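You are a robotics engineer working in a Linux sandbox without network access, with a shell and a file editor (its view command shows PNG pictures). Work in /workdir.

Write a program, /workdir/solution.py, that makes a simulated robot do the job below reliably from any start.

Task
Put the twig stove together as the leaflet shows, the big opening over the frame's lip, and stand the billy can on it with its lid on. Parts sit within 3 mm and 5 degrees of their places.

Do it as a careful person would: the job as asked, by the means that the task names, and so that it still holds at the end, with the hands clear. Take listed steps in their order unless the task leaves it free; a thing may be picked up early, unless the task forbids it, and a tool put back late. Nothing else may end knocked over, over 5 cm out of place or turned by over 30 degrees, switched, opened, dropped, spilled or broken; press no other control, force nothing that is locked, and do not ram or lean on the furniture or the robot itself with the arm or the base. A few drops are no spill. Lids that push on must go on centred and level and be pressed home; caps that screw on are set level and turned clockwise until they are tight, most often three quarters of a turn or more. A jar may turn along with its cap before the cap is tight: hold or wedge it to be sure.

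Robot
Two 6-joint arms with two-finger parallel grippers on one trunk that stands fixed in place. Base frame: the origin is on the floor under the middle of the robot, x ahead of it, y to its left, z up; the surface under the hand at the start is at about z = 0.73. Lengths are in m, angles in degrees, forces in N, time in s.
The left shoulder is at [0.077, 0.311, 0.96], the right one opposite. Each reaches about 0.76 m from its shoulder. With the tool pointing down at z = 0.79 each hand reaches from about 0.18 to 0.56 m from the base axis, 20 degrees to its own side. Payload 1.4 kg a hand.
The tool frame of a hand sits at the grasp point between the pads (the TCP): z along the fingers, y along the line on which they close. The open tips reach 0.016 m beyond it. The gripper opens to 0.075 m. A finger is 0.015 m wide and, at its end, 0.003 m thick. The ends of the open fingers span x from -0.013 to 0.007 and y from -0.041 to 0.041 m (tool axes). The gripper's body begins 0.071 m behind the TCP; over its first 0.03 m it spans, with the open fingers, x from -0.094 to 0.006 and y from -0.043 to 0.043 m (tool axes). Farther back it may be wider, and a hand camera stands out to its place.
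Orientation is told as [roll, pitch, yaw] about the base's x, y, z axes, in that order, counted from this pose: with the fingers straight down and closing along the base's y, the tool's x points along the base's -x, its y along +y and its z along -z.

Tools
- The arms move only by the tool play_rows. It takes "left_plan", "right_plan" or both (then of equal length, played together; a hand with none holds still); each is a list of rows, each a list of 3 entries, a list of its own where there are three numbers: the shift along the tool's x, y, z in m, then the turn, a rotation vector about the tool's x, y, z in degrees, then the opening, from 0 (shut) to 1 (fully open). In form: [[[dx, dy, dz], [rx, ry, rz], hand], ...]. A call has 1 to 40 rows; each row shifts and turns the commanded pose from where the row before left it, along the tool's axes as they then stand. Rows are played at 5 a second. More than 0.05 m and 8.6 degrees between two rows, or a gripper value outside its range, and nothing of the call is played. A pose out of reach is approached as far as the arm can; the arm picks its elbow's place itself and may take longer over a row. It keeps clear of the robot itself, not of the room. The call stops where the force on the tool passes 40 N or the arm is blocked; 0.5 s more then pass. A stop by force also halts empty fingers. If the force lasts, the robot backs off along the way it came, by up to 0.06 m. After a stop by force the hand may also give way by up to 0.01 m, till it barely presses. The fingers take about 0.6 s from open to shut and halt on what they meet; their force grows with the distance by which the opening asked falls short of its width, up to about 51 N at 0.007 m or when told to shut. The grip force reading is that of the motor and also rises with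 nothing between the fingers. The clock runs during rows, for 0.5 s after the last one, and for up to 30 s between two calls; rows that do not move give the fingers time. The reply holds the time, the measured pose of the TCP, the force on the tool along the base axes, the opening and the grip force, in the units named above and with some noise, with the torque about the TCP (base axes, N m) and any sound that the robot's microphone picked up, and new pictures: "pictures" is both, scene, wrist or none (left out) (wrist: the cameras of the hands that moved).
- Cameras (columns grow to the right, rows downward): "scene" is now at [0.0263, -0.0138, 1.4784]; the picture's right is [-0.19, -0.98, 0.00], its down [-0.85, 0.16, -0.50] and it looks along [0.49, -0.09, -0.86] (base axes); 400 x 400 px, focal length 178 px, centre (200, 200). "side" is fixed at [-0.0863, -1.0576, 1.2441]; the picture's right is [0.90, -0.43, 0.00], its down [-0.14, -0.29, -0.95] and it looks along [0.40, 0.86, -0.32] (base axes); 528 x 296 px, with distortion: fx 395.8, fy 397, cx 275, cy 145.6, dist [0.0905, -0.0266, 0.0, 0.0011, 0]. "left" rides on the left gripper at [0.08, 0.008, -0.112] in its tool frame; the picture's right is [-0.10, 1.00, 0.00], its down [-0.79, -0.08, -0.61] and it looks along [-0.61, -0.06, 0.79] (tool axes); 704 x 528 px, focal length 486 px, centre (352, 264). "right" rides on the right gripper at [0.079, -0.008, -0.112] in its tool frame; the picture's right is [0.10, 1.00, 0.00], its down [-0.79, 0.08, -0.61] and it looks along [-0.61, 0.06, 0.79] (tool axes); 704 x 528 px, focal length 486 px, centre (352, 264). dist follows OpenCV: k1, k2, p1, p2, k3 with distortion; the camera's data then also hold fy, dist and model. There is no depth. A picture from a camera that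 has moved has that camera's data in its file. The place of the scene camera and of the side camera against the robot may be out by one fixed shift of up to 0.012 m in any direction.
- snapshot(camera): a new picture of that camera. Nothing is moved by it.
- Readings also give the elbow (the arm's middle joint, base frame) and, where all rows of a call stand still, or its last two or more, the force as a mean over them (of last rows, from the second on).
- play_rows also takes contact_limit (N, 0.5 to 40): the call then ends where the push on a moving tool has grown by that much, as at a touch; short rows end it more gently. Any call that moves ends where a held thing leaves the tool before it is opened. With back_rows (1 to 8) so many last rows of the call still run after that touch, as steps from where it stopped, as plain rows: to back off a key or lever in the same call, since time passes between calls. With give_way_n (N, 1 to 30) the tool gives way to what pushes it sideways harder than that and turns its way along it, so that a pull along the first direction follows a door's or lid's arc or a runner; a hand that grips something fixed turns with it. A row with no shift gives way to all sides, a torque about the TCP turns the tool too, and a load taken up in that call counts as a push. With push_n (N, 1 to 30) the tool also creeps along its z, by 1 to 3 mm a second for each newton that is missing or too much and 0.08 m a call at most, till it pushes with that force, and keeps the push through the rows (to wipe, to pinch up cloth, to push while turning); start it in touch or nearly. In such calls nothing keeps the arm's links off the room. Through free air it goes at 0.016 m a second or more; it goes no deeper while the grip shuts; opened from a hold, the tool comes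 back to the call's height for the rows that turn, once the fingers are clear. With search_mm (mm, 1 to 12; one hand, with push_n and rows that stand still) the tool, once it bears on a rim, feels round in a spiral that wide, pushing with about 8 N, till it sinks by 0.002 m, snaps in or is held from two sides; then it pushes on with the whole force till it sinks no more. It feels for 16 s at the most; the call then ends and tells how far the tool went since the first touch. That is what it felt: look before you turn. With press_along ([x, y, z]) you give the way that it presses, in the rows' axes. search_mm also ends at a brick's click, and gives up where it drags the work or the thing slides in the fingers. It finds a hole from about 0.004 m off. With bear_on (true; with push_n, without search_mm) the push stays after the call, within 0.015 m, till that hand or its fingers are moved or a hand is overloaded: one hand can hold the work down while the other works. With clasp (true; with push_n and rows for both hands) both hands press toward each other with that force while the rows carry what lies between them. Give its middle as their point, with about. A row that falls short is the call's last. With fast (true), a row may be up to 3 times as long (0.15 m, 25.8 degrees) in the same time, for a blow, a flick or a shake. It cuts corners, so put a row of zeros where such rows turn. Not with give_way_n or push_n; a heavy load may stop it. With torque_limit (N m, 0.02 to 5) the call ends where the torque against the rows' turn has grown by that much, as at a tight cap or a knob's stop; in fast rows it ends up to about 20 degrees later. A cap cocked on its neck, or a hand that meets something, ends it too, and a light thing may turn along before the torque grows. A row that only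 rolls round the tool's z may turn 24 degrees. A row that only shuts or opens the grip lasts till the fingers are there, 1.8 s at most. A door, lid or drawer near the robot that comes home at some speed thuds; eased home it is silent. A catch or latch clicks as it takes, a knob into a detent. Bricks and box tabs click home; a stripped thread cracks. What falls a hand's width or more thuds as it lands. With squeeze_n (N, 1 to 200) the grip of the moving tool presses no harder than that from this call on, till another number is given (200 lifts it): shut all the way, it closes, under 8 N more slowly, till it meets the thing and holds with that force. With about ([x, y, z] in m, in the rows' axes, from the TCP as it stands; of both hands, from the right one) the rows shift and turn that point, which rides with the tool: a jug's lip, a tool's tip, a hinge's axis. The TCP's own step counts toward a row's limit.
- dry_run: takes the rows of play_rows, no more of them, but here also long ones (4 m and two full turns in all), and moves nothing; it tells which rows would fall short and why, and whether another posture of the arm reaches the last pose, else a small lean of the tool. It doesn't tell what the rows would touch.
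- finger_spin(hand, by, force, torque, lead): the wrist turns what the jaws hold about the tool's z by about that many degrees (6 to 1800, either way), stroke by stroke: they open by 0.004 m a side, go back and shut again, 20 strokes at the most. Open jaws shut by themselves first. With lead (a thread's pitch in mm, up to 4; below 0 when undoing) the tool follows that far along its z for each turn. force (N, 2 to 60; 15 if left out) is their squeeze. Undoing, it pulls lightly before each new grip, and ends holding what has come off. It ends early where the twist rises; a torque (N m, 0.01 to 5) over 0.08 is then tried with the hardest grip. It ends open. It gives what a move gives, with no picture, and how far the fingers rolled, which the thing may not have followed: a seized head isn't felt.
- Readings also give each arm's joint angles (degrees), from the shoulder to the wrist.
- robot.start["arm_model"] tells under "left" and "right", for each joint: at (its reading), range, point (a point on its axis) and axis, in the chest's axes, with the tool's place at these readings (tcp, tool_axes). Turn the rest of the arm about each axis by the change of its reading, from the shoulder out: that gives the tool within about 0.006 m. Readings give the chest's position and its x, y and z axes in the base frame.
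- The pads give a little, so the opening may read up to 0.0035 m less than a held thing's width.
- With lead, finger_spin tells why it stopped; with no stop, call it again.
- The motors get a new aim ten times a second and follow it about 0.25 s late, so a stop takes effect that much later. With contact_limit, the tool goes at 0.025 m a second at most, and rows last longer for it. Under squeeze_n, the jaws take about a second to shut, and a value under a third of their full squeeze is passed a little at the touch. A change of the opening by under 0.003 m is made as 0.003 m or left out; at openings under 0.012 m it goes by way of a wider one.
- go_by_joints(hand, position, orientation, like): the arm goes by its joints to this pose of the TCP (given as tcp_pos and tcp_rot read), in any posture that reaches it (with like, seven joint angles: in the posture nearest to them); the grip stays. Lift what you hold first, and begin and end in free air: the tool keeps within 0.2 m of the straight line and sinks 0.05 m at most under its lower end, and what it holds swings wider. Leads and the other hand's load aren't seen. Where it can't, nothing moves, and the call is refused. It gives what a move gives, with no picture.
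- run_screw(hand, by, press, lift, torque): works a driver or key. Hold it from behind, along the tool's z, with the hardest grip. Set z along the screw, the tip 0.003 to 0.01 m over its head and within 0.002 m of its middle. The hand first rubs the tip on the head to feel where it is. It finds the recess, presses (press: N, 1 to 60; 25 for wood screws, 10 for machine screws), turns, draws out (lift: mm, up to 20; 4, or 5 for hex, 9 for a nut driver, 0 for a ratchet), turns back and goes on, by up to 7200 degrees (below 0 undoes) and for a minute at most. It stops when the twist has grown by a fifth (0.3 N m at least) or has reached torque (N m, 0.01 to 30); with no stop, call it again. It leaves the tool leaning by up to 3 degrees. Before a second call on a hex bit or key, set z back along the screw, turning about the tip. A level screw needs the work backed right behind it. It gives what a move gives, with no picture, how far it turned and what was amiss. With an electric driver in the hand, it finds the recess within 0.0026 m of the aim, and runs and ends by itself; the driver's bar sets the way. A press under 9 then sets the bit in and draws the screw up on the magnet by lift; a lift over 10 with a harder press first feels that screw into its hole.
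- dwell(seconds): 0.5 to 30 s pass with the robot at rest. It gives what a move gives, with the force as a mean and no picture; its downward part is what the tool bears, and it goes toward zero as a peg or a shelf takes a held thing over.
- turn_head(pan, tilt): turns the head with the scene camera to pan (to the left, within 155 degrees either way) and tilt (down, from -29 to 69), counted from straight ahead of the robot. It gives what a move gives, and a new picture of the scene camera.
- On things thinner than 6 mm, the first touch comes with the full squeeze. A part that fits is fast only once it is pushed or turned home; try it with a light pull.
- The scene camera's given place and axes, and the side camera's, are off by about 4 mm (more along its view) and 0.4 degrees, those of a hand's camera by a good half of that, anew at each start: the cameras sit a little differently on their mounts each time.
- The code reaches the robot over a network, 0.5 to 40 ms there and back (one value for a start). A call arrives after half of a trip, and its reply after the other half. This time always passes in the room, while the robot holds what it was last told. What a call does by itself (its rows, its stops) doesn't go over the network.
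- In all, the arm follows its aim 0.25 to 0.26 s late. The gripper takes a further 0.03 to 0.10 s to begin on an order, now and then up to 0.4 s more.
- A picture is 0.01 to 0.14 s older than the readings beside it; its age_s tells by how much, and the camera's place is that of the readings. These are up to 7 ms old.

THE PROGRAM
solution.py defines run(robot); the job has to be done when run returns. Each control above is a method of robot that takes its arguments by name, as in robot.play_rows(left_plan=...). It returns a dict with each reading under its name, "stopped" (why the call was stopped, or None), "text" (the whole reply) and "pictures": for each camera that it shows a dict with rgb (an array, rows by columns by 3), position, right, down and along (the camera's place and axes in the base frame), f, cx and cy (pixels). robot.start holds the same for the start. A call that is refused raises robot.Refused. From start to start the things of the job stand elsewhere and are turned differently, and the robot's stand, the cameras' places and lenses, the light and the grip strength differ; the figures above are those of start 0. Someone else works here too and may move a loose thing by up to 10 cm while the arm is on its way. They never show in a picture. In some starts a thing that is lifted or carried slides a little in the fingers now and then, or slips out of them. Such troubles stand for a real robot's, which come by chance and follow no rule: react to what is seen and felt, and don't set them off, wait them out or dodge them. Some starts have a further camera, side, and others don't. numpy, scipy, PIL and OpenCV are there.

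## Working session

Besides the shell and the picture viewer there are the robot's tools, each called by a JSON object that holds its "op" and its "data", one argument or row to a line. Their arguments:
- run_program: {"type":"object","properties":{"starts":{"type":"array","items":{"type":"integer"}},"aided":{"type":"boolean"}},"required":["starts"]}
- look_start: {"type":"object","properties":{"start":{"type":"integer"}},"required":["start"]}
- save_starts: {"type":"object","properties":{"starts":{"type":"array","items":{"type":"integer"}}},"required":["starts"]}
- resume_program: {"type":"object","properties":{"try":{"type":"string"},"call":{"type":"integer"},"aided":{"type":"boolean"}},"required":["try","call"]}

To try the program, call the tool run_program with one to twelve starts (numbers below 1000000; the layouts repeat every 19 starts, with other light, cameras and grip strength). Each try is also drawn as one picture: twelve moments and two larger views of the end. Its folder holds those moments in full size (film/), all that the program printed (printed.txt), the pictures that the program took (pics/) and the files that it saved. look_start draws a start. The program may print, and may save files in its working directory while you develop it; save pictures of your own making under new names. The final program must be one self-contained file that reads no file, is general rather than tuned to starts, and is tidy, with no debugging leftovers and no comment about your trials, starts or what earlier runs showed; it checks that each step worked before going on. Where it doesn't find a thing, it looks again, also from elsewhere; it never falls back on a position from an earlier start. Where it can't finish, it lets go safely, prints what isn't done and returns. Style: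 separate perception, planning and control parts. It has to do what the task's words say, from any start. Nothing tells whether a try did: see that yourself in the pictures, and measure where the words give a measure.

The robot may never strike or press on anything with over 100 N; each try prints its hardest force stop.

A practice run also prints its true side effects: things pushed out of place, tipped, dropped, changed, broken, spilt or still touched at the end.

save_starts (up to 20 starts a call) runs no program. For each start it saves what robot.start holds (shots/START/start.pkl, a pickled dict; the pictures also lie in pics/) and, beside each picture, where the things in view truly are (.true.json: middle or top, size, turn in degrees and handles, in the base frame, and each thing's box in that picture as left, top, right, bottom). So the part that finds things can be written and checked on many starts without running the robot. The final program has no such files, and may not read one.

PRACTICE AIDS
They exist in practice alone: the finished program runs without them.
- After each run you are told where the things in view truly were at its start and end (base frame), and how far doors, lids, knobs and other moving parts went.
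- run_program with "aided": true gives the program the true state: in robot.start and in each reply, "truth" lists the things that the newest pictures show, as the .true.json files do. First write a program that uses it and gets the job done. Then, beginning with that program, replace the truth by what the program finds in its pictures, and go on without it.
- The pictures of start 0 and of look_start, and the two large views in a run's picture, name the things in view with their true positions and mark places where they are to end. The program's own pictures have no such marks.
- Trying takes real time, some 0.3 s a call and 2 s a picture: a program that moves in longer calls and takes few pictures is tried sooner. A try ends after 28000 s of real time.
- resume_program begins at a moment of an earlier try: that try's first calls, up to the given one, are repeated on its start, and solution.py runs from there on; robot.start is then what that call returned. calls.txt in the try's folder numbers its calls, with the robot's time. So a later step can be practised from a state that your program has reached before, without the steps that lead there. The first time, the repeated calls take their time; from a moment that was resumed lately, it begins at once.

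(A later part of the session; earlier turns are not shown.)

```bash
cd /workdir; cat src/01* src/02* src/03*
```

```text
"""Put the twig stove together and stand the billy can on it, lid on.

Perception  fits edge models of the parts to the hand cameras' pictures and keeps one Kalman filter
            over the places of all things and over the errors of both arms.
Planning    picks the building site, the grips, the views and collision-free paths.
Control     plays paths on the soft arms and trims them by their readings.
The job     takes the leaflet's steps in order and checks each one.

Poses are 4x4 matrices in metres. A small motion is a 6-vector: shift, then rotation vector.
"""
import copy
import functools
import itertools
from collections import Counter, namedtuple

import cv2
import numpy as np
from scipy.sparse.csgraph import dijkstra
from scipy.spatial import ConvexHull, KDTree
from scipy.spatial.distance import cdist
from scipy.spatial.transform import Rotation

MM = 0.001
DEG = np.pi / 180
BENCH_Z = 0.73
LEFT, RIGHT = 'left', 'right'


class Failure(Exception):
    """A step that did not work."""


# ======================================================================================================
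# Geometry
# ======================================================================================================

def pose(rotation, position):
    result = np.eye(4)
    result[:3, :3], result[:3, 3] = rotation, position
    return result


def shift(x=0.0, y=0.0, z=0.0):
    return pose(np.eye(3), (x, y, z))


def turn(axis, degrees):
    return twist(np.eye(6)[3 + 'xyz'.index(axis)] * degrees * DEG)


def twist(motion):
    """The pose of a small motion, or the poses of many."""
    motion = np.asarray(motion, float)
    result = np.zeros(motion.shape[:-1] + (4, 4))
    result[..., :3, :3] = Rotation.from_rotvec(motion[..., 3:]).as_matrix()
    result[..., :3, 3], result[..., 3, 3] = motion[..., :3], 1
    return result


def motion_between(a, b):
    """The motion, in a's axes, that takes pose a to pose b."""
    step = inverse(a) @ b
    return np.r_[step[:3, 3], Rotation.from_matrix(step[:3, :3]).as_rotvec()]


def inverse(a):
    return pose(a[:3, :3].T, -a[:3, :3].T @ a[:3, 3])


def apply(a, points):
    return points @ np.swapaxes(a[..., :3, :3], -1, -2) + (a[..., None, :3, 3] if a.ndim > 2 else a[:3, 3])


def adjoint(a):
    """Carries a small motion from a's axes to those that a is given in."""
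    result = np.zeros((6, 6))
    result[:3, :3] = result[3:, 3:] = a[:3, :3]
    result[:3, 3:] = np.cross(a[:3, 3], a[:3, :3].T).T
    return result


def line(a, b, count):
    """Poses from a (left out) straight to b."""
    return a @ twist(np.linspace(0, 1, count + 1)[1:, None] * motion_between(a, b))


def gap(a, b):
    """How far apart two poses are, a turn counted by what it does 6 cm from the middle."""
    motion = motion_between(a, b)
    return np.hypot(np.linalg.norm(motion[:3]), 0.06 * np.linalg.norm(motion[3:]))


def raised(a, height):
    return shift(z=height) @ a


def on_bench(x, y, yaw):
    return shift(x, y, BENCH_Z) @ turn('z', yaw)


def yaw_of(a):
    return np.arctan2(a[1, 0], a[0, 0]) / DEG


def upright(a):
    """The pose on the bench that is nearest to a."""
    return on_bench(*a[:2, 3], yaw_of(a))


def tilt_of(a):
    return np.arccos(np.clip(a[2, 2], -1, 1)) / DEG


def spread(millimetres, degrees):
    """Covariance of a small motion from its standard deviations (one or three of each)."""
    return np.diag(np.r_[np.ones(3) * millimetres * MM, np.ones(3) * degrees * DEG] ** 2)


# ======================================================================================================
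# The arms' kinematics and shape
# ======================================================================================================

TOOL_DOWN = np.diag([-1.0, 1.0, -1.0, 1.0])
SHOULDER = {LEFT: np.array([0.06, 0.3, 0.96]), RIGHT: np.array([0.06, -0.3, 0.96])}
SHOULDER_LINK, UPPER_ARM, WRIST_LINK = 0.02, 0.264, 0.074
FOREARM, FOREARM_BEND = np.hypot(0.245, 0.06), np.arctan2(0.06, 0.245)
WRIST_TO_TCP = np.array([0.044, 0.0, 0.1663])
JOINT_LOW = np.array([-100, -40, 21, -88, -86, -118]) * DEG
JOINT_HIGH = np.array([100, 118, 165, 88, 86, 118]) * DEG
FULL_OPENING = 0.075
PAD_MIDDLE = 0.007                                   # ahead of the TCP

Chain = namedtuple('Chain', 'tool points axes')


def _rotations(axis, angles):
    i, j = (axis + 1) % 3, (axis + 2) % 3
    result = np.zeros(np.shape(angles) + (3, 3))
    result[..., axis, axis] = 1
    result[..., i, i] = result[..., j, j] = np.cos(angles)
    result[..., j, i], result[..., i, j] = np.sin(angles), -np.sin(angles)
    return result


def _turned(x, y, angle):
    cos, sin = np.cos(angle), np.sin(angle)
    return cos * x - sin * y, sin * x + cos * y


def _span(elbow):
    return np.sqrt(UPPER_ARM ** 2 + FOREARM ** 2 + 2 * UPPER_ARM * FOREARM * np.cos(elbow - FOREARM_BEND))


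def forward(side, joints):
    """Tool pose, joint points and joint axes for one or many sets of six joint angles."""
    swing, shoulder, elbow, pitch, bend, roll = np.moveaxis(joints, -1, 0)
    base = _rotations(2, swing)
    upper = base @ _rotations(1, shoulder)
    fore = base @ _rotations(1, shoulder + elbow - FOREARM_BEND)
    link = base @ _rotations(1, shoulder + elbow + pitch - np.pi)
    wrist = link @ _rotations(0, bend)
    points = [SHOULDER[side] + 0 * base[..., 0]]
    for step in (SHOULDER_LINK * base[..., 0], UPPER_ARM * upper[..., 2], FOREARM * fore[..., 2],
                 -WRIST_LINK * link[..., 2], 0):
        points.append(points[-1] + step)
    tool = np.zeros(np.shape(swing) + (4, 4))
    tool[..., :3, :3] = wrist @ _rotations(2, roll) @ TOOL_DOWN[:3, :3]
    tool[..., :3, 3], tool[..., 3, 3] = points[-1] + tool[..., :3, :3] @ WRIST_TO_TCP, 1
    axes = [base[..., 2], base[..., 1], base[..., 1], base[..., 1], link[..., 0], wrist[..., 2]]
    return Chain(tool, np.stack(points, -2), np.stack(axes, -2))


def backward(side, tool, offset=0.0):
    """Joint angles for one or many tool poses, and their slack (below 0: out of reach).

    The slack is the least of the degrees left to the limits of joints that read offset too low, and of
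    the stretch left in the arm, counted in steps of 1.5 mm.
    """
    wrist = tool[..., :3, 3] - tool[..., :3, :3] @ WRIST_TO_TCP - SHOULDER[side]
    swing = np.arctan2(wrist[..., 1], wrist[..., 0])
    (xx, xy), (zx, zy) = (_turned(tool[..., 0, k], tool[..., 1, k], -swing) for k in (0, 2))
    bend, lean = np.arcsin(np.clip(zy, -1, 1)), np.arctan2(-zx, -tool[..., 2, 2])
    xz, xx = _turned(tool[..., 2, 0], xx, -lean)
    roll = np.arctan2(-_turned(xy, xz, -bend)[0], -xx)
    out = np.hypot(wrist[..., 0], wrist[..., 1]) - SHOULDER_LINK + WRIST_LINK * np.sin(lean)
    up = wrist[..., 2] + WRIST_LINK * np.cos(lean)
    span = np.hypot(out, up)
    fold = np.arccos(np.clip((span ** 2 - UPPER_ARM ** 2 - FOREARM ** 2) / (2 * UPPER_ARM * FOREARM), -1, 1))
    shoulder = np.arctan2(out, up) - np.arctan2(FOREARM * np.sin(fold), UPPER_ARM + FOREARM * np.cos(fold))
    elbow = fold + FOREARM_BEND
    joints = np.stack([swing, shoulder, elbow, lean - shoulder - elbow + np.pi, bend, roll], -1)
    read = joints - offset
    slack = np.minimum(read - JOINT_LOW, JOINT_HIGH - read).min(-1) / DEG
    stretch = _span(JOINT_LOW[2]) - _span(read[..., 2]) - np.maximum(span - UPPER_ARM - FOREARM, 0)
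    return joints, np.minimum(slack, stretch / (1.5 * MM))


def jacobian(side, joints):
    """The tool's small motion, in base axes about the base's origin, for each joint's turn."""
    chain = forward(side, joints)
    return np.hstack([np.cross(chain.points, chain.axes), chain.axes]).T


def gravity_levers(side, joints):
    """The lever with which the arm's own weight turns each joint."""
    chain = forward(side, joints)
    hand = apply(chain.tool, np.array([[-0.04, 0.0, -0.12]]))
    forearm = chain.points[..., 2:4, :].mean(-2, keepdims=True)
    middles = hand + np.array([0, 0.4, 0.4, 0, 0, 0])[:, None] * (forearm - hand)
    return (np.cross(middles - chain.points, (0, 0, -1)) * chain.axes).sum(-1)


FINGER_BALLS = np.array([(0, 2, 12, 4), (-1, 3, 3, 6), (-3, 4, -8, 8), (-4, 5, -20, 10), (-3, 7, -35, 11),
                         (-20, 6, -33, 10), (-4, 9, -53, 13), (-28, 9, -51, 13), (-54, 8, -56, 12),
                         (-80, 8, -62, 12)]) * MM
HAND_BALLS = np.array([(x, y, -77, 19) for x in (-8, -44, -80) for y in (-30, 0, 30)]
                      + [(-44, 0, z, 35) for z in (-105, -135, -166, -190)]
                      + [(88, 0, -123, 31), (50, 0, -123, 14), (10, 0, -123, 14)]) * MM


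def arm_balls(side, joints, opening, load=()):
    """Centres and radii of balls that stand for an arm in one or many postures; load is in tool axes."""
    chain = forward(side, joints)
    finger = FINGER_BALLS + (0, opening * FULL_OPENING / 2, 0, 0)
    hand = np.vstack([finger, finger * (1, -1, 1, 1), HAND_BALLS, np.reshape(load, (-1, 4))])
    elbow, wrist, centre = (chain.points[..., k, :] for k in (2, 3, 4))
    links = [elbow + (wrist - elbow) * t for t in (0, 0.25, 0.5, 0.75, 1)]
    links.append(centre + 0.056 * chain.axes[..., 4, :])
    centres = np.concatenate([apply(chain.tool, hand[:, :3]), np.stack(links, -2)], -2)
    return centres, np.r_[hand[:, 3], 0.06, 0.05, 0.045, 0.045, 0.042, 0.04]


# ======================================================================================================
# The kit: shapes (in mm here, in m once built) and the places that the leaflet shows
# ======================================================================================================

Mark = namedtuple('Mark', 'shape turns rest')


class Shape:
    """A thing's edges for the cameras, and its bulk for sight lines and clearance."""

    def __init__(self, symmetry=1, sheet=False):
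        self.symmetry, self.sheet, self.mark = symmetry, sheet, None
        self.points, self.directions = np.zeros((0, 3)), np.zeros((0, 3))
        self.boxes, self.rounds = np.zeros((0, 3, 2)), []

    def edges(self, corners, closed=False):
        corners = np.array(list(corners) + list(corners[:1]) * closed, float) * MM
        for a, b in zip(corners, corners[1:]):
            length = np.linalg.norm(b - a)
            count = max(1, round(length / (3 * MM)))
            self.points = np.vstack([self.points, a + (b - a) * (np.arange(count)[:, None] + 0.5) / count])
            self.directions = np.vstack([self.directions, np.tile((b - a) / length, (count, 1))])

    def circle(self, centre, radius, axes=(0, 1)):
        angles = np.linspace(0, 2 * np.pi, max(12, round(2 * radius)), endpoint=False)[:, None]
        u, v = np.eye(3)[list(axes)]
        outward, along = np.cos(angles) * u + np.sin(angles) * v, np.cos(angles) * v - np.sin(angles) * u
        self.points = np.vstack([self.points, (centre + radius * outward) * MM])
        self.directions = np.vstack([self.directions, along])

    def bulk(self, x, y, z):
        self.boxes = np.vstack([self.boxes, np.sort([[x, y, z]]) * MM])

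    def box(self, x, y, z):
        self.bulk(x, y, z)
        plan = [(x[0], y[0]), (x[1], y[0]), (x[1], y[1]), (x[0], y[1])]
        for height in z:
            self.edges([(*corner, height) for corner in plan], closed=True)
        for corner in plan:
            self.edges([(*corner, height) for height in z])

    def cylinder(self, radius, z, hollow=False):
        self.rounds.append((radius * MM, z[0] * MM, z[1] * MM, hollow))
        for height in z:
            self.circle((0, 0, height), radius)

    def marked_box(self, x, y, z, turns):
        """Adds the one box that tells which of so many turns an otherwise regular thing has."""
        self.mark = Mark(Shape(), turns, copy.copy(self))
        self.mark.shape.box(x, y, z)
        self.box(x, y, z)

    def outline(self, eye):
        """Edge points and their directions, with the flanks of round parts as seen from eye."""
        points, directions = [self.points], [self.directions]
        for radius, low, high, _ in self.rounds:
            heights = np.arange(low + 3 * MM, high - 2 * MM, 2 * MM)[:, None]
            half = np.arccos(radius / max(np.hypot(*eye[:2]), radius))
            for angle in np.arctan2(eye[1], eye[0]) + np.array([-half, half]):
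                points.append(radius * np.array([np.cos(angle), np.sin(angle), 0]) + heights * (0, 0, 1))
                directions.append(0 * heights + (0, 0, 1))
        return np.vstack(points), np.vstack(directions)

    def edge_on(self, eye):
        """Whether eye sees too little of a sheet's face to tell its pose."""
        return self.sheet and abs(eye[1]) < 0.2 * np.linalg.norm(eye - self.points.mean(0))

    def hides(self, eye, points):
        """Which points the shape hides from eye."""
        rays = eye - points
        rays[abs(rays) < 1e-9] = 1e-9
        inside = 0.1 * MM
        low = (self.boxes[:, :, 0] + inside - points[:, None]) / rays[:, None]
        high = (self.boxes[:, :, 1] - inside - points[:, None]) / rays[:, None]
        enter, leave = np.minimum(low, high).max(2), np.maximum(low, high).min(2)
        hidden = ((enter < leave) & (leave > 0) & (enter < 1)).any(1)
        for radius, bottom, top, hollow in self.rounds:
            square = (rays[:, :2] ** 2).sum(1)
            middle = -(rays[:, :2] * points[:, :2]).sum(1) / square
            reach = middle ** 2 - ((points[:, :2] ** 2).sum(1) - (radius - inside) ** 2) / square
            walls = middle + np.sqrt(np.maximum(reach, 0)) * [[-1], [1]]
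            ends = np.sort(([[bottom + inside], [top - inside]] - points[:, 2]) / rays[:, 2], 0)
            if hollow:
                met = ((walls > np.maximum(ends[0], 0)) & (walls < np.minimum(ends[1], 1))).any(0)
            else:
                met = np.maximum(np.maximum(walls[0], ends[0]), 0) < np.minimum(np.minimum(walls[1], ends[1]), 1)
            hidden |= met & (reach > 0)
        return hidden

    def distance(self, points):
        """Distance of points from the bulk, below 0 inside it."""
        beyond = [np.maximum(box[:, 0] - points, points - box[:, 1]) for box in self.boxes]
        for radius, bottom, top, hollow in self.rounds:
            outside = np.hypot(points[..., 0], points[..., 1]) - radius
            beyond.append(np.stack([np.maximum(outside, -outside - 3 * MM) if hollow else outside,
                                    np.maximum(bottom - points[..., 2], points[..., 2] - top)], -1))
        return np.min([np.linalg.norm(np.maximum(b, 0), axis=-1) + np.minimum(b.max(-1), 0) for b in beyond], 0)

    def skeleton(self):
        """Edge points that lie about 16 mm apart."""
        cells = np.round(self.points / (16 * MM))
        outer_first = np.argsort(-np.linalg.norm(self.points - self.points.mean(0), axis=1))
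        return self.points[outer_first[np.unique(cells[outer_first], axis=0, return_index=True)[1]]]


def frame_shape():
    shape = Shape()
    shape.box((-62, 62), (-62, 62), (8, 12))
    for a, b in itertools.product((-1, 1), repeat=2):
        shape.bulk((45 * a, 59 * a), (45 * b, 59 * b), (12, 99))
        for x, y in ((59, 59), (59, 45), (45, 59), (45, 45), (45, 50.6), (45, 53.4), (50.6, 45), (53.4, 45)):
            shape.edges([(a * x, b * y, 14), (a * x, b * y, 96)])
        for z in (12, 100):
            shape.edges([(45 * a, 59 * b, z), (59 * a, 59 * b, z), (59 * a, 45 * b, z)])
    shape.marked_box((-39, 39), (-98, -95), (8, 19.5), turns=4)
    shape.bulk((-39, 39), (-98, -62), (8, 10))
    for x, z in itertools.product((-39, 39), (8, 10)):
        shape.edges([(x, -95, z), (x, -62, z)])
    return shape


def grate_shape():
    shape = Shape(symmetry=2)
    for y in range(-39, 40, 13):
        shape.box((-49, 49), (y - 4, y + 4), (15, 17.5))
    for x in (-41.5, 41.5):
        shape.box((x - 1.5, x + 1.5), (-49, 49), (0, 15))
    shape.box((-3.1, 3.1), (-13, 13), (17.5, 37.6))
    return shape


def plate_shape(feed):
    shape = Shape(symmetry=2, sheet=True)
    notch = ((-4, 100), (-1.7, 97.5), (-1.7, 92), (1.7, 92), (1.7, 97.5), (4, 100))
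    top = [] if feed else [(middle + x, z) for middle in (-24, 24) for x, z in notch]
    for y in (-1, 1):
        shape.edges([(x, y, z) for x, z in [(-49.5, 0), (-49.5, 100), *top, (49.5, 100), (49.5, 0)]], closed=True)
        for x, z in itertools.product(range(-32, 33, 16), (11,) if feed else (11, 78)):
            shape.circle((x, y, z), 3.7, axes=(0, 2))
        for a, b in [((-25, 30), (25, 30)), ((-25, 74), (25, 74)), ((-30, 35), (-30, 69)), ((30, 35), (30, 69))] * feed:
            shape.edges([(a[0], y, a[1]), (b[0], y, b[1])])
    shape.bulk((-49.5, 49.5), (-1, 1), (0, 100))
    return shape


def bar_shape():
    shape = Shape(symmetry=2, sheet=True)
    half = [(55, 0), (58, -6), (64, -6), (64, 24)]
    for y in (-1, 1):
        shape.edges([(x, y, z) for x, z in half + [(-x, z) for x, z in half[::-1]]], closed=True)
    shape.bulk((-64, 64), (-1, 1), (0, 24))
    return shape


def can_shape():
    shape = Shape()
    shape.cylinder(44, (2, 68), hollow=True)
    for z in (3, 68):
        shape.circle((0, 0, z), 41.1)
    shape.marked_box((44, 84.8), (-6.5, 6.5), (46.5, 55.8), turns=24)
    return shape


def lid_shape():
    shape = Shape(symmetry=0)
    for radius, heights in ((40.2, (0.4, 7)), (44.75, (7.1, 9.8)), (6.8, (10, 18)), (9.7, (18, 29.6))):
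        shape.cylinder(radius, heights)
    return shape


def block_shape(width, depth, height, symmetry):
    shape = Shape(symmetry)
    shape.box((-width / 2, width / 2), (-depth / 2, depth / 2), (0, height))
    return shape


FRAME, GRATE, BAR, CAN, LID = frame_shape(), grate_shape(), bar_shape(), can_shape(), lid_shape()
FEED_PLATE, VENT_PLATE = plate_shape(feed=True), plate_shape(feed=False)
RACK, REST = block_shape(124.8, 189.4, 22, symmetry=1), block_shape(80, 70, 15.6, symmetry=2)

RACK_SLOTS = [shift(0, y * MM, 6 * MM) @ turn('x', 2.4) for y in (-75, -25, 25, 75)]
REST_SLOTS = [shift(0, y * MM, 7.6 * MM) for y in (-21, 21)]

GRATE_SEAT = shift(z=12 * MM)
FEED_SEAT, *VENT_SEATS = (turn('z', angle) @ shift(0, -52 * MM, 12 * MM) for angle in (0, 90, 180, 270))
BAR_SEATS = [shift(0, y * MM, 104 * MM) for y in (-24, 24)]
CAN_SEAT = shift(z=128 * MM)
LID_SEAT = shift(z=61 * MM)
```

```bash
cd /workdir; cat src/04* src/05*
```

```text
# ======================================================================================================
# Perception: fitting edge models to one picture
# ======================================================================================================

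Edges = namedtuple('Edges', 'points pixels normals slopes')
Fit = namedtuple('Fit', 'pose information pull share count merit')      # share of its points that meet an edge
NO_FIT = Fit(None, None, None, 0.0, 0, -np.inf)

ORIENTATIONS = 8
EDGE_NOISE, MODEL_ERROR = 0.65, 0.2 * MM             # in pixels, and on the thing
NEAREST = 0.06
INDEPENDENT_POINTS = 40
CHANCE_HITS = 0.3


def camera_pose(picture):
    u, _, v = np.linalg.svd(np.array([picture['right'], picture['down'], picture['along']]).T)
    return pose(u @ v, picture['position'])


def project(picture, points):
    """Pixels of points that are given in the camera's axes."""
    depth = np.maximum(points[..., 2:], 0.01)
    return points[..., :2] / depth * picture['f'] + (picture['cx'] - 0.5, picture['cy'] - 0.5)


def free_view(picture, mount, opening):
    """The part of a hand camera's picture that its own gripper leaves free."""
    free = np.ones(picture['rgb'].shape[:2], np.uint8)
    finger = np.array([(8, -1, 17), (-9, -1, 17), (8, 4, 17), (-9, 4, 17), (9, 13, -40), (9, 25, -66),
                       (9, -1, -66), (-60, -1, -66), (-60, 25, -66)]) * MM + (0, opening * FULL_OPENING / 2, 0)
    body = np.array(list(itertools.product((-90, 9), (-48, 48), (-66, -110)))) * MM
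    for part in (finger, finger * (1, -1, 1), body):
        corners = project(picture, apply(inverse(mount), part))
        cv2.fillConvexPoly(free, cv2.convexHull(corners.astype(np.int32)), 0)
    return cv2.erode(free, np.ones((13, 13), np.uint8), borderValue=0) > 0


def visible_edges(picture, free, place, members, blocked):
    """The edge points that a camera sees of a rigid group.

    place is the group's pose in the camera's axes, members are (shape, pose in the group), and blocked
    tells for points in the camera's axes whether something else hides them.
    """
    eye = inverse(place)[:3, 3]
    outlines = [shape.outline(apply(inverse(at), eye)) for shape, at in members]
    points = np.vstack([apply(at, p) for (p, _), (_, at) in zip(outlines, members)])
    directions = np.vstack([d @ at[:3, :3].T for (_, d), (_, at) in zip(outlines, members)])
    seen = apply(place, points)
    pixels = project(picture, seen)
    tangents = project(picture, apply(place, points + directions * MM)) - pixels
    lengths = np.linalg.norm(tangents, axis=1) + 1e-9
    keep = ((seen[:, 2] > NEAREST) & (lengths * seen[:, 2] > 0.25 * MM * picture['f'])
            & (pixels > 0).all(1) & (pixels < free.shape[::-1]).all(1))
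    keep[keep] = free[pixels[keep, 1].astype(int), pixels[keep, 0].astype(int)]
    for shape, at in members:
        keep[keep] = ~shape.hides(apply(inverse(at), eye), apply(inverse(at), points[keep]))
    keep[keep] = ~blocked(seen[keep])
    normals = tangents[keep, ::-1] * (-1, 1) / lengths[keep, None]
    seen = seen[keep]
    across = np.column_stack([normals, -(normals * seen[:, :2]).sum(1) / seen[:, 2]]) * picture['f'] / seen[:, 2:]
    across = across @ place[:3, :3]
    slopes = np.hstack([across, np.cross(points[keep], across)])
    return Edges(points[keep], pixels[keep], normals, slopes)


def edge_information(slopes, weights):
    """Weights of edge points as measurements; neighbours share their errors, so they count for less."""
    variances = EDGE_NOISE ** 2 + ((MODEL_ERROR * slopes[:, :3]) ** 2).sum(1)
    weights = weights * min(1, INDEPENDENT_POINTS / (weights.sum() + 1e-9)) / variances
    return slopes.T @ (slopes * weights[:, None]), weights


class Photo:
    """A hand camera's picture, prepared for finding edge models in it."""

    def __init__(self, picture, free):
        self.picture, self.free = picture, free
        image = picture['rgb'].astype(np.float32)
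        self.image = cv2.GaussianBlur(np.log(image + 0.35 * np.median(image)), (0, 0), 0.7)
        self.random = np.random.default_rng(0)
        self.levels = self._edge_maps()

    def _edge_maps(self):
        """How edge-like each pixel is for each orientation, at four degrees of blur."""
        gx, gy = (cv2.Sobel(self.image, cv2.CV_32F, *order, scale=1 / 8) for order in ((1, 0), (0, 1)))
        xx, xy, yy = (cv2.blur(cv2.transform(g, np.full((1, 3), 1 / 3)), (3, 3)) for g in (gx * gx, gx * gy, gy * gy))
        angles = np.arange(ORIENTATIONS) * np.pi / ORIENTATIONS
        across = [np.sqrt(np.maximum(c * c * xx + 2 * c * s * xy + s * s * yy, 0))
                  for c, s in zip(np.cos(angles).tolist(), np.sin(angles).tolist())]
        pyramids = []
        for k in range(ORIENTATIONS):
            strength = np.maximum(across[k] - across[k - ORIENTATIONS // 2], 0) * self.free
            pyramid = [strength / (strength + 0.03)]
            for _ in range(3):
                pyramid.append(cv2.pyrDown(pyramid[-1]))
            pyramids.append([np.pad(cv2.GaussianBlur(m, (0, 0), 0.7) - 0.7 * cv2.GaussianBlur(m, (0, 0), 3), 1)
                             for m in pyramid])
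        return [np.array(maps) for maps in zip(*pyramids)]

    def _scores(self, edges, places, level):
        maps = self.levels[level]
        bins = np.round(np.arctan2(edges.normals[:, 1], edges.normals[:, 0]) / np.pi * ORIENTATIONS).astype(int)
        pixels = project(self.picture, apply(places.astype(np.float32), edges.points.astype(np.float32)))
        cells = np.clip(pixels / 2 ** level + 1.5, 0, np.array(maps.shape[:0:-1]) - 1).astype(int)
        return maps[bins % ORIENTATIONS, cells[..., 1], cells[..., 0]].mean(1)

    def _draw(self, covariance, count):
        return self.random.normal(size=(count, 6)) @ np.linalg.cholesky(covariance).T

    def _search(self, edges, place, covariance, modes):
        """Poses near place at which the edges fit well, with their scores: a coarse to fine random search."""
        total = len(edges.points)
        edges = Edges(*(column[::max(1, total // 130)] for column in edges))
        metric = edges.slopes.T @ edges.slopes / len(edges.points)
        prior = np.linalg.inv(covariance)
        start = int(np.clip(np.log2(np.sqrt(np.trace(metric @ covariance)) / 2.5), 0, 2))
        volume = np.sqrt(np.linalg.det(np.eye(6) + covariance @ metric / 4 ** start))
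        motions = self._draw(covariance, int(np.clip(30 * volume, 300, 6000)))
        motions = motions[np.argsort(-self._scores(edges, place @ twist(motions), start))]
        found = []
        while len(motions) and len(found) < modes:
            best, apart = motions[:1], motions - motions[0]
            motions = motions[((apart @ metric) * apart).sum(1) > 4 ** (start + 1)]
            for level in (start, start, max(start - 1, 0), max(start - 1, 0), 0):
                steps = self._draw(np.linalg.inv(metric / 4 ** level / 0.7 + prior), 160)
                trials = np.vstack([best, best[np.arange(160) % len(best)] + steps])
                scores = self._scores(edges, place @ twist(trials), level) - 0.002 * ((trials @ prior) * trials).sum(1)
                best = trials[np.argsort(-scores)[:8]]
            found.append((scores.max() * np.sqrt(total), place @ twist(best[0])))
        return found

    def _nearest_edges(self, edges, blur):
        """For each edge point the offset to the picture's nearest edge, and that edge's weight."""
        span = np.arange(-int(2.5 * blur) - 1.5, int(2.5 * blur) + 1.6, 0.5)
        profile = 0
        for along in range(-2, 3):
            centres = edges.pixels + along * edges.normals[:, ::-1] * (-1, 1)
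            grid = (centres[:, None] + span[:, None] * edges.normals[:, None]).astype(np.float32)
            profile = profile + cv2.remap(self.image, grid, None, cv2.INTER_LINEAR, borderMode=cv2.BORDER_REPLICATE)
        slope = np.sqrt((((profile[:, 2:] - profile[:, :-2]) / 5) ** 2).mean(2))
        before, middle, after, span = slope[:, :-2], slope[:, 1:-1], slope[:, 2:], span[2:-2]
        merit = np.minimum(middle, 0.08) * (middle >= before) * (middle > after) * np.exp(-0.5 * (span / blur) ** 2)
        peak = np.arange(len(merit)), merit.argmax(1)
        vertex = 0.25 * (before - after)[peak] / ((before - 2 * middle + after)[peak] - 1e-9)
        weights = np.clip((middle[peak] - 0.007) / 0.025, 0, 1) * (merit[peak] > 0)
        return span[peak[1]] + np.clip(vertex, -0.5, 0.5), weights

    def _refine(self, edges_at, place, expected, covariance):
        prior = np.linalg.inv(covariance)
        for blur in (2.0, 1.4, 1.0, 1.0):
            edges = edges_at(place)
            if len(edges.points) < 12:
                return NO_FIT
            offsets, strengths = self._nearest_edges(edges, blur)
            motion, back = np.zeros(6), motion_between(place, expected)
            for _ in range(4):
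                misses = offsets - edges.slopes @ motion
                information, weights = edge_information(edges.slopes, strengths / (1 + (misses / (0.5 * blur)) ** 2))
                motion = np.linalg.solve(information + prior, edges.slopes.T @ (weights * offsets) + prior @ back)
            place = place @ twist(motion)
        misses = offsets - edges.slopes @ motion
        hits = strengths * (abs(misses) < 1)
        merit = (hits - CHANCE_HITS).sum() - back @ prior @ back
        return Fit(place, information, edges.slopes.T @ (weights * misses), hits.mean(), len(hits), merit)

    def match(self, members, guesses, covariance, blocked):
        """The best fit of a rigid group near any of the guessed poses (camera's axes)."""
        def edges_at(place):
            return visible_edges(self.picture, self.free, place, members, blocked)

        found = []
        for guess in guesses:
            edges = edges_at(guess)
            if len(edges.points) >= 12:
                modes = 6 if len(guesses) == 1 else 2
                found += [(*mode, guess) for mode in self._search(edges, guess, covariance, modes)]
        found.sort(key=lambda mode: -mode[0])
        fits = [self._refine(edges_at, place, guess, covariance) for _, place, guess in found[:2 + len(guesses) // 3]]
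        return max(fits, key=lambda fit: fit.merit, default=NO_FIT)



# ======================================================================================================
# Perception: likely places of a thing in the head camera's picture
# ======================================================================================================

Tint = namedtuple('Tint', 'mean scatter')            # log brightness, red over green, green over blue
Blob = namedtuple('Blob', 'tint height radius')

BENCH_TINT = Tint((0, 0, 0), (0.13, 0.017, 0.022))
IRON = Tint((-0.42, -0.01, -0.04), (0.13, 0.017, 0.025))
RUST = Tint((-0.29, 0.04, -0.03), (0.14, 0.02, 0.025))
TAN = Tint((-0.21, 0.08, 0.17), (0.2, 0.03, 0.06))
GREEN = Tint((-0.35, -0.16, 0.16), (0.22, 0.07, 0.07))

CELL = 5 * MM
BENCH_GRID = np.stack(np.meshgrid(np.arange(0.2, 0.8, CELL), np.arange(-0.56, 0.56, CELL), indexing='ij'), -1)


def bench_colours(picture, height):
    """For each cell of the bench the colour that shows at that height over it, against the bench's own."""
    points = np.dstack([BENCH_GRID, np.full(BENCH_GRID.shape[:2], BENCH_Z + height)])
    pixels = project(picture, apply(inverse(camera_pose(picture)), points)).astype(np.float32)
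    image = cv2.remap(picture['rgb'].astype(np.float32), pixels, None, cv2.INTER_LINEAR)
    red, green, blue = np.moveaxis(np.log(cv2.GaussianBlur(image, (0, 0), 1) + 8), -1, 0)
    colours = np.dstack([(red + green + blue) / 3, red - green, green - blue])
    return colours - np.median(colours[(abs(BENCH_GRID - (0.48, 0)) < (0.17, 0.35)).all(-1)], 0)


def likeness(colours, tint):
    return np.exp(-0.5 * (((colours - tint.mean) / tint.scatter) ** 2).sum(-1))


def free_to_the_left(picture, outline):
    """The y up to which the bench is bare to the left of the things that have these outline points."""
    eye = np.array(picture['position'])
    shadow = eye + (outline - eye) * (BENCH_Z - eye[2]) / (outline[:, 2:] - eye[2])
    x, y = np.moveaxis(BENCH_GRID, -1, 0)
    strip = (y > shadow[:, 1].max() + 20 * MM) & (abs(x - 0.51) < 0.14)
    coloured = np.linalg.norm(bench_colours(picture, 0)[..., 1:], axis=-1) > 0.08
    taken = (coloured & strip).sum(0) >= 3
    return y[0, taken.argmax() if taken.any() else -1] - 10 * MM


def likely_place(picture, blob, tints, taken):
    """The bench point at which a blob of these tints stands out most; taken are (point, radius) to skip."""
    colours = bench_colours(picture, blob.height)
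    own = np.max([likeness(colours, tint) for tint in tints], 0)
    share = own / (own + likeness(colours, BENCH_TINT) + 0.03)
    distance = np.hypot(*np.mgrid[-30:31, -30:31]) * CELL
    disc, ring = distance < blob.radius, abs(distance - 1.5 * blob.radius - 10 * MM) < 10 * MM
    score = cv2.filter2D(share, -1, disc / disc.sum() - ring / ring.sum())
    for point, radius in taken:
        score[np.linalg.norm(BENCH_GRID - point, axis=-1) < radius] = -1
    return BENCH_GRID[np.unravel_index(score.argmax(), score.shape)]
```

```bash
cd /workdir; cat src/06*
```

```text
# ======================================================================================================
# Perception: one Kalman filter over the places of the things and the errors of the arms
# ======================================================================================================

SEEN_WELL, SEEN = 0.62, 0.48                         # share of a model's edge points that meet an edge
FEWEST_POINTS = 35
SURPRISE = 22
FIT_FLOOR, GROUP_FLOOR = spread(0.15, 0.1), spread(1.0, 0.7)
RANGE_ERROR = 0.0025                                 # of a fit, along the line of sight
SEARCH_FLOOR = spread(0.8, 0.6)
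PINCHED_FLAT, PINCHED_ROUND = spread((1.5, 0.4, 1.5), (0.6, 1.5, 0.6)), spread((2.5, 1, 2.5), 3.5)
UNKNOWN_PLACE = spread((16, 16, 0.5), (0.15, 0.15, 8))


def on_bench_spread(millimetres, degrees):
    return spread((millimetres, millimetres, 0.01), (0.01, 0.01, degrees))


def nearest_turn(part, place):
    """Of the poses in which a part looks as it does at place, the nearest to its own."""
    period = 360 / part.shape.symmetry if part.shape.symmetry else 1e-6
    return place @ turn('z', period * round(yaw_of(inverse(place) @ part.pose) / period))


def seat_error(part, base, seat):
    return motion_between(nearest_turn(part, base.pose @ seat), part.pose)


class Body:
    """Something rigid whose pose is estimated against its parent (None: the base frame)."""

    def __init__(self, parent, local, covariance):
        self.parent, self.local, self.prior = parent, local, covariance

    @property
    def pose(self):
        return self.local if self.parent is None else self.parent.pose @ self.local

    def slopes(self):
        return adjoint(self.pose)

    def correct(self, change):
        self.local = self.local @ twist(change)


class Thing(Body):
    """A part of the kit or a holder. It is lost until a hand camera has found it."""

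    def __init__(self, name, shape, blob, holder=None, slot=None):
        super().__init__(holder, np.eye(4) if slot is None else slot, spread((1.5, 0.6, 0.5), (1.5, 0.4, 0.5)))
        self.name, self.shape, self.blob, self.lost = name, shape, blob, holder is None
        self.holder, self.home = holder, slot            # where it is kept: on a holder, or (None) on the bench

    @property
    def root(self):
        return self.parent.root if isinstance(self.parent, Thing) else self

    @property
    def on_bench(self):
        return self.parent is None

    @property
    def in_hand(self):
        return not self.on_bench and self.root is self

    def about_pads(self, covariance):
        """A held thing's covariance from one that is given about the pads, in the tool's axes."""
        carry = adjoint(inverse(self.local) @ shift(z=PAD_MIDDLE))
        return carry @ covariance @ carry.T

    @property
    def slip(self):
        """How far the thing may have shifted when it is not where it is expected."""
        if self.in_hand:
            return self.about_pads(spread((5, 1, 5), (5, 8, 5) if self.shape.rounds else (2, 8, 2)))
        return on_bench_spread(7, 5) if self.on_bench else spread(2.5, 2.5)


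class Arm:
    """An arm's readings and how they err: each joint has an offset, sags under weight and has play."""
    OFFSET, SAG, PLAY = slice(0, 6), slice(6, 12), slice(12, 18)
    PLAY_SPREAD = np.array([0.11, 0.14, 0.08, 0.15, 0.1, 0.06]) * DEG
    parent = None

    def __init__(self, side, tool, picture):
        self.side, self.read, self.opening, self.lens = side, backward(side, tool)[0], 1.0, picture
        self.errors = np.r_[np.zeros(6), np.array([0, 0.7, 1.5, 4.5, 4.5, 0]) * DEG, np.zeros(6)]
        self.prior = np.diag(np.r_[np.array([1, 1.3, 1.3, 2.2, 1.6, 2.2, 0, 0.7, 2, 1.5, 2, 0]) * DEG,
                                   self.PLAY_SPREAD] ** 2)
        self.mount = inverse(tool) @ camera_pose(picture)
        self.tool = Body(self, np.eye(4), spread(2, 0.05))
        self.camera = Body(self.tool, self.mount, spread((1.7, 1.7, 2.5), 0.2))
        self.correct(0)

    def error_at(self, joints):
        errors = self.errors
        return errors[self.OFFSET] + errors[self.SAG] * gravity_levers(self.side, joints) + errors[self.PLAY]

    def solve(self, tools):
        """True joint angles for true poses of the tool, and their slack."""
        return backward(self.side, tools @ inverse(self.tool.local), self.errors[self.OFFSET])

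    def slopes(self):
        columns = jacobian(self.side, self.joints)
        return np.hstack([columns, columns * gravity_levers(self.side, self.joints), columns])

    def correct(self, change):
        self.errors = self.errors + change
        self.joints = self.read + self.error_at(self.read + self.errors[self.OFFSET])
        self.pose = forward(self.side, self.joints).tool


class World:
    """The estimates of all bodies with their joint covariance."""

    def __init__(self, arms, things):
        self.arms, self.things = arms, things
        bodies = [body for arm in arms for body in (arm, arm.tool, arm.camera)] + things
        ends = np.cumsum([len(body.prior) for body in bodies])
        self.index = {body: slice(end - len(body.prior), end) for body, end in zip(bodies, ends)}
        self.covariance = np.zeros((ends[-1], ends[-1]))
        for body in bodies:
            self.loosen(body, body.prior)

    def other(self, arm):
        return self.arms[arm is self.arms[0]]

    def family(self, thing):
        """A thing and all that it carries."""
        return [thing] + [member for child in self.things if child.parent is thing for member in self.family(child)]

    def held(self, arm):
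        return next((thing for thing in self.things if thing.parent is arm.tool), None)

    def members(self, things):
        return [(thing.shape, inverse(things[0].pose) @ thing.pose) for thing in things]

    def scene(self):
        """The poses of the things that are neither lost nor in a hand."""
        return {thing: thing.pose for thing in self.things if thing.root.on_bench and not thing.root.lost}

    def load(self, arm):
        """Balls, in the tool's axes, that stand for what an arm holds."""
        held = self.held(arm)
        points = [apply(held.local @ at, shape.skeleton) for shape, at in self.members(self.family(held))] if held else []
        return np.pad(np.vstack(points + [np.zeros((0, 3))]), ((0, 0), (0, 1)), constant_values=2 * MM)

    def _slopes(self, body, against):
        """How a body's small motion against another, in its own axes, depends on the state."""
        result = np.zeros((6, len(self.covariance)))
        for link, sign in ((body, 1), (against, -1)):
            while link is not None:
                result[:, self.index[link]] += sign * link.slopes()
                link = link.parent
        return adjoint(inverse(body.pose)) @ result

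    def doubt(self, body, against):
        slopes = self._slopes(body, against)
        return slopes @ self.covariance @ slopes.T

    def loosen(self, body, covariance):
        self.covariance[self.index[body], self.index[body]] += covariance

    def put(self, thing, parent, local, covariance):
        """Starts a thing's estimate afresh."""
        thing.parent, thing.local = parent, local
        self.covariance[self.index[thing]] = self.covariance[:, self.index[thing]] = 0
        self.loosen(thing, covariance)

    def attach(self, thing, parent, covariance):
        """From now on a thing goes with this parent; covariance tells how far it may shift as that begins."""
        change = np.eye(len(self.covariance))
        change[self.index[thing]] = self._slopes(thing, parent)
        thing.local, thing.parent = thing.pose if parent is None else inverse(parent.pose) @ thing.pose, parent
        self.covariance = change @ self.covariance @ change.T
        self.loosen(thing, covariance)

    def take_reading(self, arm, tool):
        """Follows an arm to a new reading; the farther a joint has turned, the less is known of its play."""
        read = backward(arm.side, tool)[0]
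        travel, arm.read = abs(read - arm.read), read
        kept = np.r_[np.ones(12), np.exp(-travel / (20 * DEG))]
        self.covariance[self.index[arm]] *= kept[:, None]
        self.covariance[:, self.index[arm]] *= kept
        self.loosen(arm, np.diag(np.r_[np.zeros(12), arm.PLAY_SPREAD ** 2 * (1 - np.exp(-travel / (2 * DEG)))]))
        arm.correct(arm.errors * (kept - 1))

    def pinch(self, arm, part, grip):
        """From now on a part goes with a hand, whose pads have centred it and turned it flat to them."""
        in_plane = motion_between(grip, inverse(part.pose) @ arm.tool.pose) * (1, 0, 1, 0, 1, 0)
        part.parent, part.local = arm.tool, inverse(grip @ twist(in_plane))
        self.put(part, arm.tool, part.local, part.about_pads(PINCHED_ROUND if part.shape.rounds else PINCHED_FLAT))

    def _weighing(self, slopes, information, floor):
        return np.linalg.inv(np.eye(6) + information @ (slopes @ self.covariance @ slopes.T + floor))

    def _update(self, slopes, information, evidence, floor):
        gain = self.covariance @ slopes.T
        weighed = gain @ self._weighing(slopes, information, floor)
        self.covariance = self.covariance - weighed @ information @ gain.T
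        self.covariance = (self.covariance + self.covariance.T) / 2
        for body, index in self.index.items():
            body.correct(weighed[index] @ evidence)

    def absorb(self, arm, thing, fit, floor):
        """Takes in a fit. If it is a surprise, the thing is taken to have slipped."""
        evidence = fit.information @ motion_between(inverse(arm.camera.pose) @ thing.pose, fit.pose) + fit.pull
        off = np.linalg.solve(fit.information + np.linalg.inv(spread(30, 20)), evidence)
        ray = RANGE_ERROR * np.r_[inverse(fit.pose)[:3, 3], 0, 0, 0]
        slopes, floor = self._slopes(thing, arm.camera), floor + np.outer(ray, ray)
        if off @ self._weighing(slopes, fit.information, floor) @ fit.information @ off > SURPRISE:
            self.loosen(thing, thing.slip)
        self._update(slopes, fit.information, evidence, floor)

    def bed(self, part, base, seat, play):
        """Takes in that a part lies in its seat within play, if that agrees with what was seen; tells if so."""
        off = motion_between(part.pose, nearest_turn(part, base.pose @ seat))
        slopes, information = self._slopes(part, base), np.linalg.inv(play)
        agrees = off @ self._weighing(slopes, information, 0) @ information @ off < SURPRISE
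        if agrees:
            self._update(slopes, information, information @ off, 0)
        return agrees

    def screen(self, arm, camera, apart):
        """A test of which points (axes of that camera pose) the other arm or things not in apart hide."""
        other = self.other(arm)
        centres, radii = arm_balls(other.side, other.joints, other.opening)
        centres = apply(inverse(camera), centres)
        solids = [(thing.shape, inverse(thing.pose) @ camera) for thing in self.things
                  if thing not in apart and not thing.root.lost]

        def blocked(points):
            along = np.clip(points @ centres.T / (points ** 2).sum(1, keepdims=True), 0, 1)
            hidden = (np.linalg.norm(along[..., None] * points[:, None] - centres, axis=2) < radii + MM).any(1)
            for shape, place in solids:
                hidden |= shape.hides(place[:3, 3], apply(place, points))
            return hidden

        return blocked

    def shown(self, arm, camera, group, members=None):
        """The edges of a group, or of members in its stead, that a hand camera would see from a pose."""
        return visible_edges(arm.lens, free_view(arm.lens, arm.mount, arm.opening), inverse(camera) @ group[0].pose,
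                             members or self.members(group), self.screen(arm, camera, group))


class Sighting:
    """One picture of a hand camera, compared with the world and taken into it."""

    def __init__(self, world, arm, picture):
        self.world, self.arm = world, arm
        world.take_reading(arm, camera_pose(picture) @ inverse(arm.mount))
        self.photo = Photo(picture, free_view(picture, arm.mount, arm.opening))

    def _in_camera(self, thing):
        return inverse(self.arm.camera.pose) @ thing.pose

    def follow(self, group):
        """The evidence that a rigid group is near its expected place: above 0 for it, below 0 against it."""
        thing, world, photo = group[0], self.world, self.photo
        members, expected = world.members(group), self._in_camera(thing)
        count = len(world.shown(self.arm, self.arm.camera.pose, group).points)
        if count < FEWEST_POINTS:
            return 0.0
        blocked = world.screen(self.arm, self.arm.camera.pose, group)
        near = 3 * world.doubt(thing, self.arm.camera) + SEARCH_FLOOR
        fit, edge_on = photo.match(members, [expected], near, blocked), thing.shape.edge_on(inverse(expected)[:3, 3])
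        if fit.share < SEEN_WELL and not edge_on:
            wide = photo.match(members, [expected], near + thing.slip, blocked)
            if wide.share > SEEN_WELL and wide.count > 2 * FEWEST_POINTS and wide.merit > 1.3 * fit.merit + 5:
                fit = wide
        if fit.share < SEEN:
            return (fit.share - SEEN_WELL) * count * (count > 2 * FEWEST_POINTS)
        if not edge_on and fit.count >= FEWEST_POINTS:
            world.absorb(self.arm, thing, fit, FIT_FLOOR if len(group) == 1 else GROUP_FLOOR)
        return 1.0 if edge_on else (fit.share - CHANCE_HITS) * fit.count

    def check(self, focus):
        """Follows all groups in view, then the things in focus one by one. Tells the evidence for each."""
        evidence = {}
        for root in dict.fromkeys(thing.root for thing in focus + self.world.things if not thing.root.lost):
            group = self.world.family(root)
            evidence[root] = self.follow(group)
            if len(group) > 1 and evidence[root]:
                for thing in group:
                    if (thing in focus or evidence[root] < 0) and (thing is root or evidence[root] > 0):
                        evidence[thing] = max(self.follow([thing]), evidence.get(thing, -np.inf))
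        return evidence

    def search(self, thing):
        """Looks for a lost thing on the bench near its guessed place, at any turn; tells if it is there."""
        world, shape, group = self.world, thing.shape, self.world.family(thing)
        count = 24 // shape.symmetry if shape.symmetry else 1
        guesses = [self._in_camera(thing) @ turn('z', 15 * k) for k in range(count)]
        fit = self.photo.match(world.members(group), guesses, world.doubt(thing, self.arm.camera) + SEARCH_FLOOR,
                               world.screen(self.arm, self.arm.camera.pose, group))
        if fit.share < (SEEN + SEEN_WELL) / 2 or fit.count < 2 * FEWEST_POINTS:
            return False
        world.put(thing, None, upright(self.arm.camera.pose @ fit.pose), UNKNOWN_PLACE)
        world.absorb(self.arm, thing, fit, GROUP_FLOOR)
        return True

    def mark_turn(self, thing):
        """By how many degrees a thing's lip or handle shows turned from where it is expected, or None."""
        mark, place = thing.shape.mark, self._in_camera(thing)
        blocked = self.world.screen(self.arm, self.arm.camera.pose, self.world.family(thing))

        def hidden(points):
            return blocked(points) | mark.rest.hides(inverse(place)[:3, 3], apply(inverse(place), points))

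        guesses = [place @ turn('z', 360 * k / mark.turns) for k in range(mark.turns)]
        play = spread(0.8, (0.4, 0.4, 0.3 * mark.turns))
        fit = self.photo.match([(mark.shape, np.eye(4))], guesses, play, hidden)
        return yaw_of(inverse(place) @ fit.pose) if fit.share > SEEN and fit.merit > 6 else None
```

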